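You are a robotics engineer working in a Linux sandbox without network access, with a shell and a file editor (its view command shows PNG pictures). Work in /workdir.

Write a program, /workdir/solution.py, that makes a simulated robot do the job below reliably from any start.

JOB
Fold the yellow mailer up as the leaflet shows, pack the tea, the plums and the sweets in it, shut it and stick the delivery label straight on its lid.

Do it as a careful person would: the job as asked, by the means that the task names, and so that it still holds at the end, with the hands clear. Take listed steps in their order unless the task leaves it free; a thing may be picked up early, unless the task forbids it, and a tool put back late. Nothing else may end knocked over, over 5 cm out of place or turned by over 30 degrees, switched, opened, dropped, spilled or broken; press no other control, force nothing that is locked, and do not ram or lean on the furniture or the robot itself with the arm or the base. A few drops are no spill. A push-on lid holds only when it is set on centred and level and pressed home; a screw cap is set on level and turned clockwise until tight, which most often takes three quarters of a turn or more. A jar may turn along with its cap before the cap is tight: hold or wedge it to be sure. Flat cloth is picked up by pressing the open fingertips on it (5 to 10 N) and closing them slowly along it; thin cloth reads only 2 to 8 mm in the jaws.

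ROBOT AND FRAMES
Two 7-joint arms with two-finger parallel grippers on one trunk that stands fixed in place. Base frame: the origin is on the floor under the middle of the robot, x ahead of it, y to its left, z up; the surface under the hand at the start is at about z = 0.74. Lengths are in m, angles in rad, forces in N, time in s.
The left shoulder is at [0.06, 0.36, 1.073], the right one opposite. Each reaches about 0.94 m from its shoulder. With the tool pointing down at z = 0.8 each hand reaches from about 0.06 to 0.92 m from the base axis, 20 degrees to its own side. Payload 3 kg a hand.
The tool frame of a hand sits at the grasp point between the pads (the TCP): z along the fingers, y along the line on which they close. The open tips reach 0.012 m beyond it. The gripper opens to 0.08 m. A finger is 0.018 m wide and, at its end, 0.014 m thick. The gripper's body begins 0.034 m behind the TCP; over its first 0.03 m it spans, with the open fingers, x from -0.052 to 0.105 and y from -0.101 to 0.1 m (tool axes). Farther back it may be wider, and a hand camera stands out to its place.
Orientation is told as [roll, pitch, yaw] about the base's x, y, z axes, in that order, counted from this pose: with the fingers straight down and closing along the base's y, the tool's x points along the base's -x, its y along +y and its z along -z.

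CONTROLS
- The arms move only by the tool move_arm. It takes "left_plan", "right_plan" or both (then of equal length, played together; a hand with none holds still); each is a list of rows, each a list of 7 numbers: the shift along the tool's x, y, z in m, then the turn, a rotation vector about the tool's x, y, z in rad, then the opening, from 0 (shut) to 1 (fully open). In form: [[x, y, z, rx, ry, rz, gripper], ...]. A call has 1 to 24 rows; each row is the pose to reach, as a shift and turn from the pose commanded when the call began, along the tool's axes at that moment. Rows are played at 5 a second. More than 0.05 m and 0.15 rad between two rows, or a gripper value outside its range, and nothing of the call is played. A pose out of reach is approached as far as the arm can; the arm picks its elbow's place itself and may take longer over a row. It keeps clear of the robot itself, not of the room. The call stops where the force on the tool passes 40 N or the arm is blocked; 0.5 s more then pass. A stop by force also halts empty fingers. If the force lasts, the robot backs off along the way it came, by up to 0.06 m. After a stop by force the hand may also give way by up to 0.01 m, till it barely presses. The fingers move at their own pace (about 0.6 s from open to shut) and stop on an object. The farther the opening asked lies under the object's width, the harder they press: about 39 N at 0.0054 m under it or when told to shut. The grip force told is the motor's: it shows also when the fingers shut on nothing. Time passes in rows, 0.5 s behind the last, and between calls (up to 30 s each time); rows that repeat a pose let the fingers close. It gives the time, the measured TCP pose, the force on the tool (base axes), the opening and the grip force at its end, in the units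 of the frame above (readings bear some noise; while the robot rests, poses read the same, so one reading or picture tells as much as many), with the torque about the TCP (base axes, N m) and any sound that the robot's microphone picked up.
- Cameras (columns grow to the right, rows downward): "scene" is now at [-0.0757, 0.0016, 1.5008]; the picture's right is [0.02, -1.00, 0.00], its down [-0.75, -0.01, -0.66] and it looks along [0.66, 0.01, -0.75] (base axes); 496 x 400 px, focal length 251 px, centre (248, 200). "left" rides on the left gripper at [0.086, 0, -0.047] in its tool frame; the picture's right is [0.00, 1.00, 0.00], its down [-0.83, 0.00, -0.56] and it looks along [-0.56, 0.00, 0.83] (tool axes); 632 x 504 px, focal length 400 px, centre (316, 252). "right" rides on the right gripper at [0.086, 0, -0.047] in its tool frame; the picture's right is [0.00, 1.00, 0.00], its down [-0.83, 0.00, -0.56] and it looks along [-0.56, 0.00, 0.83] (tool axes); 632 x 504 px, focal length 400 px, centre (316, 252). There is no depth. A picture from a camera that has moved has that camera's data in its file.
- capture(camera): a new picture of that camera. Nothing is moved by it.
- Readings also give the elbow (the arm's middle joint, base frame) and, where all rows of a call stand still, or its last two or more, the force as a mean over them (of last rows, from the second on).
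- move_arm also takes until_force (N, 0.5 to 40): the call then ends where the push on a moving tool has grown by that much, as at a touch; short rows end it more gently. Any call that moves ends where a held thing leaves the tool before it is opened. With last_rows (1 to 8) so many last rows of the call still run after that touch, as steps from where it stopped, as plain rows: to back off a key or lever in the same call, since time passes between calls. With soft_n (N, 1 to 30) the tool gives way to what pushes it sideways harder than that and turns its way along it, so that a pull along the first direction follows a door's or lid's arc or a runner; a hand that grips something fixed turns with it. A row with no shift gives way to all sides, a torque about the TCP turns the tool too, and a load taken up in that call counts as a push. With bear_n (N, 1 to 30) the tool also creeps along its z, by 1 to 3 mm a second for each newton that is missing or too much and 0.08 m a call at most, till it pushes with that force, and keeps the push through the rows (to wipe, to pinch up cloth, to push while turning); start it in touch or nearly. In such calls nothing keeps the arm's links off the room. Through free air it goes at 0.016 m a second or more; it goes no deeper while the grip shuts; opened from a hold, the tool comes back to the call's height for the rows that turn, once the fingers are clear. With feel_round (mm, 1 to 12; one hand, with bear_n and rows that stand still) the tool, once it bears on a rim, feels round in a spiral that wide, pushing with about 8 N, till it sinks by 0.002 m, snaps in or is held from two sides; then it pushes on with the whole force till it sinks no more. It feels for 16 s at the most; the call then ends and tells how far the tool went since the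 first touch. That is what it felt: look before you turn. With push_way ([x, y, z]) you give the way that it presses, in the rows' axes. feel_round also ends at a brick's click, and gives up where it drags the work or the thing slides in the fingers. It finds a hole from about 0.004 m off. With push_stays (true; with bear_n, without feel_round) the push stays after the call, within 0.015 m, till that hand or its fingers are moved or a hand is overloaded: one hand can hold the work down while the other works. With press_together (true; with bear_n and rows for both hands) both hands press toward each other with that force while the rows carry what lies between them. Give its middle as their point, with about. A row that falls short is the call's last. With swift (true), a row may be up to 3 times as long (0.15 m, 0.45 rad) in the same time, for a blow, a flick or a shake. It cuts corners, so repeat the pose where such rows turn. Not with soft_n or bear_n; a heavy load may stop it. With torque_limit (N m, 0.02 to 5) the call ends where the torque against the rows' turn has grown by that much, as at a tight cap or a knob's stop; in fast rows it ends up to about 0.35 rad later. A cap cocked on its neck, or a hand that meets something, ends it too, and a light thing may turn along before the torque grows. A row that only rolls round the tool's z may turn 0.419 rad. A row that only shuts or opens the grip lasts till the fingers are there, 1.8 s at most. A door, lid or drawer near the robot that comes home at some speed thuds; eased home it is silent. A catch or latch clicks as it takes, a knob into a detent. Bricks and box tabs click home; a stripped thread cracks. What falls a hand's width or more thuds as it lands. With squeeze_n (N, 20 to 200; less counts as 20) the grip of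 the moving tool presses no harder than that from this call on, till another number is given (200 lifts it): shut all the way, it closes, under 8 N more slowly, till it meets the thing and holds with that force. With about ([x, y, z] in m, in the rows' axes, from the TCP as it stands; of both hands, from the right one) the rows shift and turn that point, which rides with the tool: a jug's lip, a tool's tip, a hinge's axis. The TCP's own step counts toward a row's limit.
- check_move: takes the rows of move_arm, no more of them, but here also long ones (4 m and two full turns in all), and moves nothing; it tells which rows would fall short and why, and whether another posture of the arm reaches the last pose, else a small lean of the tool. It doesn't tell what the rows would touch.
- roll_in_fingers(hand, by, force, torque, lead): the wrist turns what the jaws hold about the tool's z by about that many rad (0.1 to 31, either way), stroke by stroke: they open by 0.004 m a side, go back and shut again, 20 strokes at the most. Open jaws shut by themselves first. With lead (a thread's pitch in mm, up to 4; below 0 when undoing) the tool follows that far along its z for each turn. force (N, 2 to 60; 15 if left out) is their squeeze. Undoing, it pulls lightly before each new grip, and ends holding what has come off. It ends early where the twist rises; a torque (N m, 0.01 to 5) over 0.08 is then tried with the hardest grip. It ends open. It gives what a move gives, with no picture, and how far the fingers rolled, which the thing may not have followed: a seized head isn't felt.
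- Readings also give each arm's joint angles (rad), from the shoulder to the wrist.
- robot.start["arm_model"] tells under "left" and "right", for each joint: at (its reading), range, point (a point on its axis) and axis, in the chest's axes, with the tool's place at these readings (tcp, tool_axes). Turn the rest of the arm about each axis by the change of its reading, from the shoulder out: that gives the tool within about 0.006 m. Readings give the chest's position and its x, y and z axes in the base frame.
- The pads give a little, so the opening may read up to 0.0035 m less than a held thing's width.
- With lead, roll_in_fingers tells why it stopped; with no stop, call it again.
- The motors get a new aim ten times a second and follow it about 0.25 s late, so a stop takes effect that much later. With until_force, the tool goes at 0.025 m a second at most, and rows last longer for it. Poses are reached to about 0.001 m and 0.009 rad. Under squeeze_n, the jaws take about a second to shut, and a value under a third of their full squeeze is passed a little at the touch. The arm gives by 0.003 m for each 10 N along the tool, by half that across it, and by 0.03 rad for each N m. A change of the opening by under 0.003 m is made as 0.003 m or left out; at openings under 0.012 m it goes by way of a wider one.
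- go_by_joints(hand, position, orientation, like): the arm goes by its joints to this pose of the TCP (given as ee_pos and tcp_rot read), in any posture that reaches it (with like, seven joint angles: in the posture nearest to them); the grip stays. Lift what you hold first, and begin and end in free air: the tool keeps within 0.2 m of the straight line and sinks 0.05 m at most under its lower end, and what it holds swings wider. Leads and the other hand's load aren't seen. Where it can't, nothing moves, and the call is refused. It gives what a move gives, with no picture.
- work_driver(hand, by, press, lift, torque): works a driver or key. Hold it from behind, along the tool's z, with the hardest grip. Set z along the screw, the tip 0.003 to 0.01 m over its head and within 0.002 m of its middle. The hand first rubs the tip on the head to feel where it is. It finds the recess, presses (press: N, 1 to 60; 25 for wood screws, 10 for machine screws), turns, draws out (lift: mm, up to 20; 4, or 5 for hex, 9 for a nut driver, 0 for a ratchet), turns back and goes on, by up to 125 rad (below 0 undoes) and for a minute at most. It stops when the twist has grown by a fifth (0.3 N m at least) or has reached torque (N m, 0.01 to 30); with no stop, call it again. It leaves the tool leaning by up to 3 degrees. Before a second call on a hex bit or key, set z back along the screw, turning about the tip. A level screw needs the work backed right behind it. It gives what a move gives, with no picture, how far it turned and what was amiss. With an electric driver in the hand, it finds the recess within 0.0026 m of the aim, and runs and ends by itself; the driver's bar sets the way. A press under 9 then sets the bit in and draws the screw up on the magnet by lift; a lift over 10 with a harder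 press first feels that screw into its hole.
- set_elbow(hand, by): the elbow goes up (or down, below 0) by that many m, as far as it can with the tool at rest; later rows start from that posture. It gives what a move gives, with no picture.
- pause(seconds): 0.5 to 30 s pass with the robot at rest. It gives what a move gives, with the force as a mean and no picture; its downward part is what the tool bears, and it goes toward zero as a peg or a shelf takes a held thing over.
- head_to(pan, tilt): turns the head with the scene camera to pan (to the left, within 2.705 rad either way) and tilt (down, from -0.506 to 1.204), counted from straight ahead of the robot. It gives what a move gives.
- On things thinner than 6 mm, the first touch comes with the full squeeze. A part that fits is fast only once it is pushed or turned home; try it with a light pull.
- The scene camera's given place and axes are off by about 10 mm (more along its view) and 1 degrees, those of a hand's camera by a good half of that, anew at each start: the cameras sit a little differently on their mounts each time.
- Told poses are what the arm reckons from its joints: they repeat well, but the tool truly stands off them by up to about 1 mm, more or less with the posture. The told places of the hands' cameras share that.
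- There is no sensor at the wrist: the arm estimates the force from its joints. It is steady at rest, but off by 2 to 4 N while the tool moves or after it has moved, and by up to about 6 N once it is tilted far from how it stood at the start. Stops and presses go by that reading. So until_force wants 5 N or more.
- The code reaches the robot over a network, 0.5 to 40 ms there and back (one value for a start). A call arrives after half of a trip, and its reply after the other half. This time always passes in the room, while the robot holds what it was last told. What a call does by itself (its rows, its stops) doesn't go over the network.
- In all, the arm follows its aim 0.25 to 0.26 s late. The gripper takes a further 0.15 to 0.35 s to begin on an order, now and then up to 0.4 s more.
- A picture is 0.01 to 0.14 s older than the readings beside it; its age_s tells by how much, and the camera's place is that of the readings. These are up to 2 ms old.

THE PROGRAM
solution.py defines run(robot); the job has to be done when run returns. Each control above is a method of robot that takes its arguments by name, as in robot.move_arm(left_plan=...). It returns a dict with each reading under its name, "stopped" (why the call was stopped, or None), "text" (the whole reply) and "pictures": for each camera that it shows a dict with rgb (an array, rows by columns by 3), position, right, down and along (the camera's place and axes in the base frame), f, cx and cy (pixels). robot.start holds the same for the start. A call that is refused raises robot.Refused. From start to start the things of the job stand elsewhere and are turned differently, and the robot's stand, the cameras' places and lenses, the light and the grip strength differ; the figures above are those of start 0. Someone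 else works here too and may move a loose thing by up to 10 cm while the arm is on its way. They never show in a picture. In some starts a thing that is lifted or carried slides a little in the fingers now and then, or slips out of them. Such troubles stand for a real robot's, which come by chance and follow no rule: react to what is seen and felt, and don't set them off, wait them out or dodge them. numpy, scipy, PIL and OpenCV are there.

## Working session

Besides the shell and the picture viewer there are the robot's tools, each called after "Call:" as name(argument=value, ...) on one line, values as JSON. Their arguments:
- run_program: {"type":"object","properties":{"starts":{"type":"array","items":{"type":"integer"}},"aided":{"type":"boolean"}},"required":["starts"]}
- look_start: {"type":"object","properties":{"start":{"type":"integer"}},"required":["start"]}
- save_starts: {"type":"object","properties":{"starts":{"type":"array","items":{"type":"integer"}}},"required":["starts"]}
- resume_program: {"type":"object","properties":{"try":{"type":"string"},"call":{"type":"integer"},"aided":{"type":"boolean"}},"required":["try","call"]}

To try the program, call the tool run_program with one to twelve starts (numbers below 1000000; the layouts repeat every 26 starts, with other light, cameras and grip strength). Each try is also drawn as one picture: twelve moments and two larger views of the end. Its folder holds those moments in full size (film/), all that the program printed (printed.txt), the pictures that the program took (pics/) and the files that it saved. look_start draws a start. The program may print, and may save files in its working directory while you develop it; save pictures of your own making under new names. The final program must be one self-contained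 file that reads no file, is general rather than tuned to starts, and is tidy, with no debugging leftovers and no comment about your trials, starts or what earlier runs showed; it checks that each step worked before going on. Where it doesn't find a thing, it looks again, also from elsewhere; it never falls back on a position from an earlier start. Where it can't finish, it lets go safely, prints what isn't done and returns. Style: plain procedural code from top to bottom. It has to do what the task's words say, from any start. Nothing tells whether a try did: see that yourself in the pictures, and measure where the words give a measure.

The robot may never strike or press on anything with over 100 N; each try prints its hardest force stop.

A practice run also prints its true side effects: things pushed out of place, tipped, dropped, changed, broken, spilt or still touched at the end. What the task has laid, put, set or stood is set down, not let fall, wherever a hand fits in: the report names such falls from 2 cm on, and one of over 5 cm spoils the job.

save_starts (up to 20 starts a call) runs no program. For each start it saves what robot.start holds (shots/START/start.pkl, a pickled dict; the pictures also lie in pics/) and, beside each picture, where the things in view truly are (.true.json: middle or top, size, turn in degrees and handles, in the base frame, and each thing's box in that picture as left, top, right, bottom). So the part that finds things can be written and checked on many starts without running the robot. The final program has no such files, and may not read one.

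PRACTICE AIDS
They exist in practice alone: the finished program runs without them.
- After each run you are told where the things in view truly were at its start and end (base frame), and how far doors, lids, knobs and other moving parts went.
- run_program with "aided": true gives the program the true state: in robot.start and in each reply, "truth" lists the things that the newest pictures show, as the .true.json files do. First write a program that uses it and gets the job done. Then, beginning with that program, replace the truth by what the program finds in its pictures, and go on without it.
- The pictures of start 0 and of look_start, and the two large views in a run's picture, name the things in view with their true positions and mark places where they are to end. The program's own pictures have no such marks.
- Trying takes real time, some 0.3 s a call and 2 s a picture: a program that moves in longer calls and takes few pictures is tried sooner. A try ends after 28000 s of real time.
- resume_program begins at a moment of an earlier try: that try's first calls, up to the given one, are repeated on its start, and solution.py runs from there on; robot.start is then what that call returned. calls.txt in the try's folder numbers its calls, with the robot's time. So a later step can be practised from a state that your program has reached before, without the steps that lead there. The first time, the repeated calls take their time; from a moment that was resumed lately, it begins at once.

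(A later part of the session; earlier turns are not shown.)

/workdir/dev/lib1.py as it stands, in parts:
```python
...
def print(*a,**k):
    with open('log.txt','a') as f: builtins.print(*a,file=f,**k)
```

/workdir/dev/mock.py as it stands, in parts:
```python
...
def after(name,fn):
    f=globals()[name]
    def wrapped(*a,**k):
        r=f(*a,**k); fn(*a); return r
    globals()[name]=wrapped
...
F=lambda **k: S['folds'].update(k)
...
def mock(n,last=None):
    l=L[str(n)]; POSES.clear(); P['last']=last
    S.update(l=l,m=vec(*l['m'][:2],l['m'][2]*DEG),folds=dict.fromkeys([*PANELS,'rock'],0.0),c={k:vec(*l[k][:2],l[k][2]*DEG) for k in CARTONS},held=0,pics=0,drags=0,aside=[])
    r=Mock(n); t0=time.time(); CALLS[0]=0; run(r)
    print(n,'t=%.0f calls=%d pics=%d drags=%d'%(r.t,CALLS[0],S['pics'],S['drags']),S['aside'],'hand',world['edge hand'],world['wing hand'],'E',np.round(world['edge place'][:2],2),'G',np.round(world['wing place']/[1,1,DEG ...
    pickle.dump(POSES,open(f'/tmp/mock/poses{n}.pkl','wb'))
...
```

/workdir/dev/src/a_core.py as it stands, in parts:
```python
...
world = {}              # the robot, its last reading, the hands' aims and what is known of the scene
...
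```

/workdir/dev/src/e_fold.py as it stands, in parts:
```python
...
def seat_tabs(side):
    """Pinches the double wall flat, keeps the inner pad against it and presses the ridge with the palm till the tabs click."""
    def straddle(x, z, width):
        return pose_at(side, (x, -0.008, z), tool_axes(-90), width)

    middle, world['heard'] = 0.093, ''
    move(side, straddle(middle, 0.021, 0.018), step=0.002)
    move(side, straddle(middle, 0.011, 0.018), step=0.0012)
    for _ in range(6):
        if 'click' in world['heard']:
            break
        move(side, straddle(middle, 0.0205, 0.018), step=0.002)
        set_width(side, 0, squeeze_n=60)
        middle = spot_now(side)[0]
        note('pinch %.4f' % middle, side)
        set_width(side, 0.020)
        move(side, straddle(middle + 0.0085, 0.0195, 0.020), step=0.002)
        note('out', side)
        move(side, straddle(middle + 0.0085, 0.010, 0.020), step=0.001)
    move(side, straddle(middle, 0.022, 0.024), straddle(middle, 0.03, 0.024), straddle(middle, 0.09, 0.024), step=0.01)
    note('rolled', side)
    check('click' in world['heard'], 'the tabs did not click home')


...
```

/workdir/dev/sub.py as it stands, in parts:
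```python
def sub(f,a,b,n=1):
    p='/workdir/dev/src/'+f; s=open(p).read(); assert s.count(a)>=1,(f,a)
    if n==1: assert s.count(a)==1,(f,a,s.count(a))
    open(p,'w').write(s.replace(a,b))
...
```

```bash
cd /workdir && cat dev/src/h_label.py dev/src/i_job.py dev/src/z_dev.py dev/r7.py dev/brief.sh dev/all.sh; cat dev/mock.py
```

```text
# ---------------------------------------------------------------- the label
# The right hand handles the label. Its y runs from the end that is pinched to the far end.

LABEL_SPOT = (0.02, 0, 0)       # where the leaflet shows it on the lid
LABEL_CREEP = 0.005             # it moves this far toward its far end while it is pinned


def label_pose(place, y, height, width=0.0, lean=35):
    """The hand leaning toward the near end of a label at `place`, with its tips `y` from the label's middle."""
    return pose_at(1, (0, y, height), tool_axes(0, (0, -lean)), width, place=place)


def can_follow(path):
    text = world['robot'].check_move(right_plan=plan_rows(aim(1), path[::len(path) // 8 + 1] + path[-1:]))['text']
    log('posture', np.round(reading(1, 'joint angles'), 2), text[:90])
    return 'fall short' not in text


def prepare_for(path):
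    """Goes high over a path, in a posture from which the wrist can follow it."""
    for wrist in (0, -2.3, 2.3):
        try:
            swing(1, at_height(path[0], 0.28), POSTURES[1][:4] + [wrist, 0.6, -1.5 - 0.8 * wrist])
        except Failed:
            continue
        if can_follow(path):
            return
    raise Failed('the label is out of reach')


def picking_path(place, lean):
    """The front pad carries the free end of the label upward; then the rear finger draws near."""
    def under(angle, gap, width):
        edge = vec(0, -0.0133, FEEDER[2]) + 0.0267 * vec(0, *way(180 - angle))
        tip = edge + 0.014 * vec(0, *way(lean - 90)) - gap * vec(0, *way(lean))
        return pose_at(1, tip, tool_axes(0, (0, -lean)), width, (0, width / 2, TIP), place)

    wide, top = (0.014 * way(lean)[0] + 0.005) / way(lean)[1], 65 - lean
    start = under(0, 0.007, wide)
    rising = [under(angle, np.interp(angle, [0, 8], [0.001, -0.0005]), wide) for angle in np.linspace(0, top, 11)]
    closing = [under(top, -0.0005, width) for width in np.arange(0.022, wide - 0.003, 0.0035)[::-1]]
    return [shifted(start, -0.04 * start[1][:, 2]), start, *rising, *closing]


def is_on_feeder():
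    view = take_view('right')
    patch = painted(view, [placed(block((0.04, 0.04, 0), FEEDER[2], 0.015), world['label'])]) & ~view['hidden']
    log('   feeder', np.round(np.percentile(view['value'][patch], [25, 50, 75]), 2))
    return np.percentile(view['value'][patch], 75) > 0.8


def take_label():
    """Lifts the free end of the label, pinches it and peels the label off its feeder. The more the hand can lean, the better."""
    find_label()
    place = world['label']
    prepare_for(picking_path(place, 17))
    lean = next((lean for lean in (35, 28, 22) if can_follow(picking_path(place, lean + 4))), 17)
    path = picking_path(place, lean)
    move(1, path[0])
    resync(1)
    move(1, path[1], step=0.004)
    move(1, *path[2:13], step=0.001, ease=False)
    note('label raised %d' % lean, 1)
    move(1, *path[12:], step=0.0007, ease=False)
    note('label lifted', 1)
    set_width(1, 0, squeeze_n=20)
    note('label pinched', 1)
    move(1, *[label_pose(place, y, FEEDER[2] + z, lean=lean) for y, z in [(-0.013, 0.032), (-0.005, 0.05), (0.006, 0.068)]], step=0.005, ease=False)
    move(1, label_pose(place, -0.02, 0.22, lean=17), step=0.03)
    note('label peeled', 1)
    check(not is_on_feeder(), 'the label stayed on its feeder')
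    world['label taken'] = True


def laying_path(place):
    """The far end of the label meets the lid, and the rest is rolled down till only the pinched end stands up."""
    hanging = [label_pose(place, y, LID_TOP + z) for y, z in [(0.005, 0.075), (0.004, 0.054), (-0.007, 0.044), (-0.0145, 0.032), (-0.018, 0.021)]]
    return hanging + [label_pose(place, y, LID_TOP + z, lean=lean) for y, z, lean in [(-0.017, 0.013, 25), (-0.015, 0.0095, 10), (-0.0135, 0.0085, -6)]]


def peel_finger_off(place):
    """The rear finger pins the label to the lid while the front one, which sticks to the glue, draws away."""
    def opening(width, height, lean):
        return pose_at(1, (0, -0.0133, LID_TOP + height), tool_axes(0, (0, lean)), width, (0, width / 2, TIP), place)

    move(1, *[opening(width, 0.0095, 7) for width in (0.012, 0.018, 0.024, 0.03, 0.03)], ease=False)
    note('label opened', 1)
    check(feel(1, opening(0.03, 0.003, 24), force=8, step=0.0004), 'the label was not felt')
    position, axes, width = aim(1)
    note('label pinned', 1)
    move(1, *[(position + axes[:, 1] * (wider - width) / 2, axes, wider) for wider in [*np.arange(width, FULL, 0.004), FULL, FULL]], ease=False)
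    note('label peeled', 1)
    move(1, shifted(aim(1), UP * 0.03), step=0.008)
    note('label off', 1)


def lay_label():
    place = vec(*in_base(vec(*LABEL_SPOT) - (0, LABEL_CREEP, 0))[:2], world['mailer'][2])
    path = laying_path(place)
    set_width(1, 0, squeeze_n=20)
    prepare_for(path)
    move(1, path[0], step=0.03)
    resync(1)
    note('label over', 1)
    move(1, *path[1:5], step=0.003, ease=False)
    note('label touching', 1)
    move(1, *path[5:], step=0.003, turn=0.08, ease=False)
    note('label down', 1)
    peel_finger_off(place)


def label_on_lid():
    """The middle of the label in the mailer's frame and its slant in degrees, or None if it is not on the lid."""
    look()
    xs, ys = np.meshgrid(np.arange(-0.083, 0.083, 0.0005), np.arange(-0.051, 0.054, 0.0005))
    points = in_base(np.dstack([xs, ys, np.full_like(xs, LID_TOP)]))
    views = [take_view(camera) for camera in HAND.values()]
    paper = np.mean([sample(colour_map(view, 'mailer'), project(view, points)[0]) for view in views], 0) < 0.5
    for pixels in blobs(opened(paper, 21), 6000)[:1]:
        middle, size, angle = cv2.minAreaRect((vec(xs.min(), ys.min()) + pixels * 0.0005).astype(np.float32))
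        log('   label seen', np.round(np.array(middle) * 1000, 1), np.round(np.array(size) * 1000, 1), round(angle, 1))
        return vec(*middle, 0), wrap(angle + 90 * (size[0] > size[1]), 180)
    return None


def smooth_label(middle):
    def over(y, height):
        return pose_at(1, middle + (0, y, LID_TOP + height), tool_axes(-90), 0.022)

    move(1, over(0.026, 0.04))
    for y in (0.026, 0, -0.026):
        move(1, over(y, 0.02), over(y, 0.008), step=0.012)
        check(feel(1, over(y, -0.012), force=9, step=0.001), 'the lid was not felt')
        note('label pressed', 1)
        wait(1)
        move(1, over(y, 0.02), step=0.012)


def stick_label():
    if not world['label taken']:
        take_label()
    if not (world['again'] and aim(1)[2] and label_on_lid()):
        lay_label()
        park(1)
    found = label_on_lid()
    check(found, 'the label is not on the lid')
    smooth_label(found[0])
    park(1)
    found = label_on_lid()
    note('label end')
    check(found and abs(found[1]) < 5, 'the label does not lie straight on the lid')


# ---------------------------------------------------------------- the job

TRIES = 5


def let_all_go():
    """Sets down what a hand carries, lets go of the card and takes both hands clear."""
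    for side in sorted(HAND, key=lambda side: world['doing'][side] != 'moving'):
        if world['doing'][side] == 'parked':
            continue
        resync(side)
        if aim(side)[2] == 0:
            if reading(side, 'opening') > 0.015:
                feel(side, at_height(aim(side), 0), step=0.003)
            move_both({side: [shifted(aim(side), width=reading(side, 'opening') + 0.02)]})
        draw_back(side)
        park(side)


def attempt(step, *arguments, panels=()):
    """Does a step; when it fails, takes the hands clear, looks at how things stand and does it again."""
    for count in range(TRIES):
        try:
            if count:
                let_all_go()
                if step is not survey:
                    look(*panels)
            world['again'] = count > 0
            return step(*arguments)
        except Failed as trouble:
            log('   FAILED', step.__name__, arguments, trouble)
            note('at failure')
            if count == TRIES - 1:
                raise
            print('Once more, as %s.' % trouble)


def job():
    """The steps: what each does, its function and arguments, and the panels that it moves."""
    yield 'finding the things', survey, (), ()
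    yield 'choosing where to work', choose_places, (), ()
    yield 'creasing the back wall', crease_back_wall, (), ('back', 'rock')
    yield 'raising the front wall', raise_front_wall, (), ('front', 'back', 'rock')
    yield 'raising the back wall', raise_back_wall, (), ('back', 'lid', 'rock')
    for side in (world['wing hand'], -world['wing hand']):
        yield 'folding the ears in', fold_ears, (side,), ('front', 'back', ('front ear', side), ('back ear', side))
    for side in HAND:
        yield 'folding the side walls', fold_side_wall, (side,), ('front', 'back', ('outer', side), ('inner', side))
    for name in CARTONS:
        yield 'packing the ' + name, pack_carton, (name,), ()
    for side in HAND:
        yield 'folding the wings of the lid', fold_wing, (side,), ('lid', ('wing', side))
    yield 'shutting the lid', shut_lid, (), ('lid', 'tuck')
    yield 'sticking the label on', stick_label, (), ()


def run(robot):
    world.update(robot=robot, reading=robot.start, heard='', doing=dict.fromkeys(HAND, 'moving'), edge=0.4, cartons={}, greys={},
                 mounts={camera: np.zeros(6) for camera in CAMERAS}, folds=dict.fromkeys([*PANELS, 'rock'], 0.0))
    world['aim'] = {side: measured(side) for side in HAND}
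    world.update({'side walls': dict.fromkeys(HAND, 'flat'), 'label taken': False})
    dev_init(robot)
    for task, step, arguments, panels in job():
        try:
            attempt(step, *arguments, panels=panels)
            dev_step(task)
        except (Failed, robot.Refused) as trouble:
            print('Not done: %s and all that follows it, as %s.' % (task, trouble))
            try:
                let_all_go()
            except (Failed, robot.Refused):
                print('The hands could not be taken clear.')
            return
    print('The mailer is folded, packed, shut and labelled.')


# ---------------------------------------------------------------- dev harness
import builtins, os, pickle, time, copy
np.set_printoptions(precision=4, suppress=True, linewidth=200)
SHORT = {'front wall': 'front', 'back wall': 'back', 'lid': 'lid', 'tuck flap': 'tuck'}
for _s, _h in HAND.items():
    for _a, _b in [('front ear', 'front ear'), ('back ear', 'back ear'), ('lid wing', 'wing'), ('outer wall', 'outer'), ('wall top', 'top'), ('inner wall', 'inner')]:
        SHORT[_h + ' ' + _a] = (_b, _s)
TRUE, P, CALLS, SHOTS, DATA, HEARD, LAST = {}, {}, [0], [], [], [''], {}
def log(*a):
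    with open('log.txt', 'a') as f: builtins.print(*a, file=f)
def nm(k): return k if isinstance(k, str) else 'LR'[k[1] > 0] + ''.join(w[0] if ' ' in k[0] else w[:3] for w in k[0].split())
def take_truth(r):
    for t in r.get('truth') or []:
        n = t['name'].replace('yellow mailer ', '')
        TRUE[SHORT.get(n, n)] = dict(t, call=CALLS[0])
def changes():
    out = []
    for k, t in TRUE.items():
        if 'now' in t and abs(t['now'] - LAST.get(k, 0)) > 1.5:
            out.append(f"{nm(k)}={t['now']:.0f}"); LAST[k] = t['now']
    t = TRUE.get('yellow mailer')
    if t and 'mailer' in world:
        d = in_mailer(t['centre']) * 1000
        out.insert(0, f"M[{d[0]:.0f},{d[1]:.0f},{wrap(t['yaw'] - world['mailer'][2] / DEG, 360):.0f}]t{t['tilt']}")
    return ' '.join(out)
def note(tag, side=None):
    if 'mailer' not in world: return
    r = world['reading']
    fs = ' '.join(f"{HAND[s][0]}{np.round(about_z(-world['mailer'][2]) @ reading(s, 'force')).astype(int).tolist()}w{reading(s, 'opening') * 1000:.1f}".replace(' ', '') for s in (-1, 1) if world['doing'][s] != 'parked')
    if P.get('shots') or tag == 'at failure': world['robot'].capture(camera='scene')
    if tag.startswith('label') and 'delivery label' in TRUE:
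        t = TRUE['delivery label']; fs += f" label{np.round(in_mailer(t['centre']) * 1000)} y{wrap(t['yaw'] - world['mailer'][2] / DEG, 360):.0f} t{t['tilt']} {t['foot_top_z']}"
    log(f"t{r['t']:.0f} c{CALLS[0]} {tag}: {changes()} | {fs} {HEARD[0]}"); HEARD[0] = ''
class Counting:
    def __init__(self, robot): self.r = robot; self.start = robot.start; self.Refused = robot.Refused
    def __getattr__(self, n):
        f = getattr(self.r, n)
        def g(**k):
            CALLS[0] += 1
            try: r = f(**k)
            except self.Refused as e:
                log('   REFUSED', CALLS[0], n, str(e)[:200]); raise
            take_truth(r); HEARD[0] += str(r.get('heard') or '')
            if n == 'capture':
                SHOTS.append(dict(camera=k['camera'], reading={a: b for a, b in world['reading'].items() if a not in ('pictures', 'truth', 'text')}, truth=r.get('truth'), call=CALLS[0]))
            if r.get('stopped') and 'until_force' not in k: log('   STOP', CALLS[0], r['stopped'][:110])
            for l in r.get('text', '').split('\n'):
                if ('short' in l or 'out of reach' in l) and n not in ('capture', 'set_elbow', 'check_move'): log('   TEXT', CALLS[0], l[:200])
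            return r
        return g
def dev_init(robot):
    world['robot'] = Counting(robot); take_truth(robot.start)
def record(kind, count, **more):
    DATA.append(dict(kind=kind, shots=list(range(len(SHOTS) - count, len(SHOTS))), true=copy.deepcopy(TRUE), call=CALLS[0], t=world['reading']['t'],
                     world=copy.deepcopy({k: v for k, v in world.items() if k not in ('robot', 'reading', 'bare')}), **more))
    pickle.dump((DATA, SHOTS), open('data.pkl', 'wb'))
def dev_look(views, panels, values, fit):
    record('look', len(views), panels=panels, values=values)
    t = TRUE.get('yellow mailer')
    if not t:
        log(f"t{world['reading']['t']:.0f} c{CALLS[0]} LOOK fit{fit:.2f} {values['x']:.3f} {values['y']:.3f} {values['yaw']:.1f}", ' '.join(f"{nm(k)}={values[k]:.0f}" for k in panels)); return values
    true = {k: TRUE[k]['now'] for k in world['folds'] if k in TRUE and 'now' in TRUE[k]}
    true['rock'] = t['tilt'] if t['tilt'] > 3 else 0
    back = 0.058 * (1 - np.cos(true['rock'] * DEG)) * way(t['yaw'] + 90)
    true.update(x=t['centre'][0] - back[0], y=t['centre'][1] - back[1], yaw=t['yaw'])
    err = ' '.join(f"{nm(k)}={true.get(k, -1):.0f}{values[k] - true.get(k, 0):+.0f}" for k in world['folds'] if k in panels or abs(values[k] - true.get(k, values[k])) > 6)
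    log(f"t{world['reading']['t']:.0f} c{CALLS[0]} LOOK{len(views)} fit{fit:.2f} at {true['x']:.3f} {true['y']:.3f} {true['yaw']:.0f} err[{(values['x'] - true['x']) * 1000:.1f},{(values['y'] - true['y']) * 1000:.1f},{wrap(values['yaw'] - true['yaw'], 360):.1f}] {err} || {changes().partition(' ')[2]}")
    if P.get('truth') and true.get('back', 0) > 5 and true.get('lid', 0) < 60:
        return {**values, **true}
    return values
def dev_survey():
    record('survey', len(SHOTS))
    log(f"t{world['reading']['t']:.0f} edge {world['edge']:.4f} mailer {world['mailer']} leaflet {world['leaflet'][[0, -1]].ravel()} bare {len(world['bare'])}")
    for n in CARTONS: dev_carton(n)
    t = TRUE.get('delivery label')
    if t: log('   label err', np.round((world['label'][:2] - t['centre'][:2]) * 1000, 1), round(wrap(world['label'][2] / DEG - t['yaw'], 360), 1))
def dev_carton(n):
    record('carton', 1, name=n)
    t, p = TRUE.get(n), world['cartons'][n]
    if t: log('   ', n, 'at', np.round(in_mailer(t['centre']) * 1000), 'tilt', t['tilt'], 'err', np.round((p[:2] - t['centre'][:2]) * 1000, 1), round(wrap(p[2] / DEG - t['yaw'], 180), 1))
    else: log('   ', n, 'seen at', np.round(in_mailer(vec(*p[:2], TABLE)) * 1000), round(wrap((p[2] - world['mailer'][2]) / DEG, 180)))
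def dev_packed():
    log('    tray', *[f"{n}{np.round(in_mailer(TRUE[n]['centre']) * 1000).astype(int).tolist()}" for n in CARTONS if n in TRUE and abs(in_mailer(TRUE[n]['centre'])[0]) < 0.12])
class Enough(Exception): pass
def dev_step(task):
    log(f"t{world['reading']['t']:.0f} c{CALLS[0]} DONE {task}")
    if P.get('last') == task: raise Enough()
_run = run
def run(robot):
    try: _run(robot)
    except Enough: pass
    except Exception:
        import traceback; log(traceback.format_exc()); raise
#!/bin/bash
# brief summary of the last (or given) run
cd /workdir; n=${1:-$(ls runs | cut -d_ -f1 | sort -n | tail -1)}
for d in runs/${n}_*; do echo "== $d $(grep -m1 '^plan' $d/log.txt | tr -s ' ' | cut -c5-)"; grep -E "FAILED|TEXT|REFUSED|STOP|Error|label seen|tray .*sweets" $d/log.txt | grep -v "left the tool" | cut -c1-${W:-150} | head -${N:-8}; grep DONE $d/log.txt | tail -1; done
#!/bin/bash
# mock + differential IK for the given layouts
cd /workdir; a=("$@"); h=$(( (${#a[@]}+1)/2 ))
(python3 dev/mock.py ${a[@]:0:$h} 2>&1 | grep -E "Not done|Error|error") & (python3 dev/mock.py ${a[@]:$h} 2>&1 | grep -E "Not done|Error|error"); wait
python3 dev/dik.py "$@" | sed -E 's/[LR]:(park|take_label|let_all_go|draw_back|survey)\([^)]*\) ?//g; s/[LR]:[a-z_]*\(J[1-4] -?0\.0[0-9] [^)]*\) ?//g'
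# kinematic mock: catches exceptions, records poses; python3 dev/mock.py LAYOUT...
import glob,pickle,json,time,sys,os,numpy as np
os.makedirs('/tmp/mock',exist_ok=True); os.chdir('/tmp/mock')
for f in sorted(glob.glob('/workdir/dev/src/*.py')): exec(compile(open(f).read(),f,'exec'))
L=json.load(open('/workdir/dev/layouts.json'))
import inspect
log=lambda *a: VERB and print(*a)
record=lambda *a,**k: None
VERB=int(os.environ.get('V',0))
S={}; POSES=[]
class Mock:
    class Refused(Exception): pass
    def __init__(s,n):
        s.start=pickle.load(open(f'/workdir/shots/{n}/start.pkl','rb')); s.r={k:v for k,v in s.start.items() if k not in('pictures','truth')}
        world['reading']=s.r; s.pose={side:measured(side) for side in HAND}; s.t=0; s.held=0
    def reply(s,**k):
        for side,(p,R,w) in s.pose.items():
            h=HAND[side]; s.r[h+'_ee_pos']=list(p); s.r[h+'_tcp_rot']=list(Rotation.from_matrix(R@TOOL_DOWN).as_euler('xyz')); s.r[h+'_opening']=max(w,S['held'] if side<0 and S['held'] else 0.0027)
            s.r[h+'_elbow']=[0.1,-0.36*side,1.39]
        return {**s.r,'t':s.t,'stopped':None,'text':'',**k}
    def rec(s,fast,kind='row'):
        st=[f.function for f in inspect.stack(0) if f.filename.startswith('/workdir/dev/src') and f.function not in('g','move','move_both','attempt','run','feel','set_width','<dictcomp>')]
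        for q in fast: POSES.append(dict(q,stack=st,mailer=S['m'].copy(),folds=dict(S['folds']),kind=kind))
    def move_arm(s,**k):
        st=dict(s.pose); plans={side:k[h+'_plan'] for side,h in HAND.items() if h+'_plan' in k}; out=[]
        n=len(next(iter(plans.values()))); assert 1<=n<=24
        for i in range(n):
            for side,pl in plans.items():
                r=np.array(pl[i]); p=(st[side][0]+st[side][1]@r[:3],st[side][1]@turned(r[3:6]),r[6]*FULL); o=s.pose[side]
                assert np.linalg.norm(p[0]-o[0])<=0.05 and np.linalg.norm(turn_of(p[1]@o[1].T))<=0.15
                s.pose[side]=p
            out.append(dict(pose=dict(s.pose),moving=list(plans)))
        s.rec(out); s.t+=n*0.2+0.5
        seat='seat_tabs' in POSES[-1]['stack']
        touch='until_force' in k and not {'spread_cartons','pick_carton','roll_side_wall'}&set(POSES[-1]['stack'])
        return s.reply(stopped='touch' if touch else None,heard='click' if seat else '')
    def go_by_joints(s,hand,position,orientation,like):
        side=1 if hand=='right' else -1; s.pose[side]=(np.array(position),Rotation.from_euler('xyz',orientation).as_matrix()@TOOL_DOWN,s.pose[side][2]); s.t+=3
        s.rec([dict(pose=dict(s.pose),moving=[side],like=like)],'joints'); return s.reply()
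    def pause(s,seconds): s.t+=seconds; return s.reply()
    def head_to(s,**k): return s.reply()
    def check_move(s,**k): return {'text':'every row is in reach'}
    def capture(s,camera):
        S['pics']+=1
        pic=dict(s.start['pictures'][camera])
        if camera!='scene':
            p,R,_=s.pose[1 if camera=='right' else -1]
            pic.update(position=p+R@[0.086,0,-0.047],right=R@[0,1,0],down=R@unit([-0.83,0,-0.56]),along=R@unit([-0.56,0,0.83]))
        v={'camera':camera,'position':np.array(pic['position']),'f':pic['f'],'axes':np.array([pic['right'],pic['down'],pic['along']]).T,'centre':vec(pic['cx'],pic['cy'])-0.5,'value':np.zeros(pic['rgb'].shape[:2])}
        keep=world['mounts']; world['mounts']={camera:np.zeros(6)}
        g=on_plane(v,pixel_grid(v)); im=np.zeros(pic['rgb'].shape,np.uint8); im[:]=(110,85,20); l=S['l']
        im[(g[...,0]>l['edge'])&(g[...,0]<l['edge']+0.8)&(abs(g[...,1])<0.73)]=120
        lf=l['leaf'] or [l['edge']+0.62,l['m'][1]*0.7,-90]; lab=vec(*l['label'][:2],l['label'][2]*DEG)
        things=[([placed([(x,y,z) for x in(-.21,.21) for y,z in((-0.04,0),(0.04,0.265))],vec(*lf[:2],lf[2]*DEG))],(190,190,190)),([placed(block(FEEDER,0,FEEDER_BEHIND),lab)],(35,37,42)),
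                ([placed(block(LABEL,0.075),lab)],(200,200,200)),(mailer_solids({**S['folds'],**values_of(S['m'])}),(170,125,15))]
        things+=[([placed(block(CARTONS[n]),S['c'][n])],c) for n,c in(('tea',(10,90,55)),('plums',(90,20,80)),('sweets',(190,90,30)))]
        for so,c in things:
            m=painted(v,so); im[m]=c
            if c==(190,190,190): m[:,np.arange(m.shape[1])%6>0]=False; im[m]=110
        world['mounts']=keep
        return s.reply(pictures={camera:{**pic,'rgb':im}})
def after(name,fn):
    f=globals()[name]
    def wrapped(*a,**k):
        r=f(*a,**k); fn(*a); return r
    globals()[name]=wrapped
def before(name,fn):
    f=globals()[name]
    def wrapped(*a,**k):
        fn(*a); return f(*a,**k)
    globals()[name]=wrapped
F=lambda **k: S['folds'].update(k)
before('drag_mailer',lambda g:(S.update(m=g.copy()),S.update(drags=S['drags']+1)))
after('lift_front_edge',lambda side,x,c,*a: F(back=20) if c>0 else F(front=74))
before('look',lambda *p:S.update(m=world['mailer'].copy()) if inspect.stack(0)[2].function in('slide_mailer',) or inspect.stack(0)[3].function=='slide_mailer' else None)
after('sweep_wing',lambda *a:F(back=72))
is_packed=lambda n:True
after('fold_ear',lambda side,end,r:S['folds'].update({(('back ear' if end>0 else 'front ear'),side):82,'back':63,'front':63}))
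after('raise_side_wall',lambda side,f:S['folds'].update({('outer',side):41,('inner',side):46,'front':max(72,S['folds']['front'])}))
after('roll_side_wall',lambda side:S['folds'].update(dict.fromkeys(['front','back',('outer',side),('inner',side),('top',side),('front ear',side),('back ear',side)],89)))
after('take_label',lambda:None)
is_on_feeder=lambda:False
label_on_lid=lambda:(vec(0.02,0,0),0)
before('pick_carton',lambda n:S.update(held=CARTONS[n][0]))
after('set_aside',lambda n,*a:(S['c'].update({n:world['cartons'][n]}),S.update(held=0,aside=S['aside']+[n])))
def packed(*p):
    if np.linalg.norm(in_mailer(p[-1][0])[:2])<0.06:
        n=[k for k in CARTONS if abs(BERTHS[k]-in_mailer(p[-1][0])[0])<0.002][0]; S['c'][n]=vec(*in_base((BERTHS[n],0,0))[:2],S['m'][2]); S['held']=0
after('carry',packed)
before('look',lambda *p:[S['folds'].update({k:92}) for k in p if k[0]=='wing'])
after('press_lid_home',lambda s:F(lid=91,tuck=90))
def dev_look(views,panels,values,fit):
    true={**S['folds'],**values_of(S['m'])}
    log('look',panels,round(fit,2),{nm(k):round(values[k]-true[k],3) for k in true if abs(values[k]-true[k])>(0.001 if k in('x','y') else 2)})
    return {**values,**true}
def mock(n,last=None):
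    l=L[str(n)]; POSES.clear(); P['last']=last
    S.update(l=l,m=vec(*l['m'][:2],l['m'][2]*DEG),folds=dict.fromkeys([*PANELS,'rock'],0.0),c={k:vec(*l[k][:2],l[k][2]*DEG) for k in CARTONS},held=0,pics=0,drags=0,aside=[])
    r=Mock(n); t0=time.time(); CALLS[0]=0; run(r)
    print(n,'t=%.0f calls=%d pics=%d drags=%d'%(r.t,CALLS[0],S['pics'],S['drags']),S['aside'],'hand',world['edge hand'],world['wing hand'],'E',np.round(world['edge place'][:2],2),'G',np.round(world['wing place']/[1,1,DEG],2),'W',np.round(world['work place']/[1,1,DEG],2),'%.0fs'%(time.time()-t0))
    pickle.dump(POSES,open(f'/tmp/mock/poses{n}.pkl','wb'))
if __name__=='__main__':
    for a in sys.argv[1:]: mock(int(a),os.environ.get('LAST'))
```

```bash
cd /workdir && python3 - <<'E'
exec(open('dev/sub.py').read())
import os
print(open('dev/sub.py').read())
E
```

```text
def sub(f,a,b,n=1):
    p='/workdir/dev/src/'+f; s=open(p).read(); assert s.count(a)>=1,(f,a)
    if n==1: assert s.count(a)==1,(f,a,s.count(a))
    open(p,'w').write(s.replace(a,b))
def between(f,a,b,new):
    p='/workdir/dev/src/'+f; s=open(p).read(); i=s.index(a); j=s.index(b,i) if b else len(s)
    open(p,'w').write(s[:i]+new+s[j:])
```

```bash
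cd /workdir && python3 - <<'E'
exec(open('dev/sub.py').read())
sub('e_fold.py',"middle, world['heard'] = 0.093, ''","middle, world['heard'] = 0.094, ''")
s=open('dev/mock.py').read()
s=s.replace("after('take_label',lambda:None)","after('take_label',lambda:None)\nbefore('draw_walls_upright',lambda side:F(front=89,back=88))")
open('dev/mock.py','w').write(s)
E
time dev/all.sh 3 16 18 23; dev/build.sh r7.py
```

```text
3 R:pinch_front_wall(J6 0.00 J5=0.8) R:slide_mailer(J6 0.03 J5=0.8) L:crease_tuck(J5 0.00 J5=-2.9) 
16 R:sweep_wing(J6 0.04 J5=0.9) L:crease_tuck(J5 0.04 J5=-2.8)
18 
23 L:crease_tuck(J5 -0.43 J5=-2.8)
real	0m37.914s
user	1m3.850s
sys	0m0.633s
```

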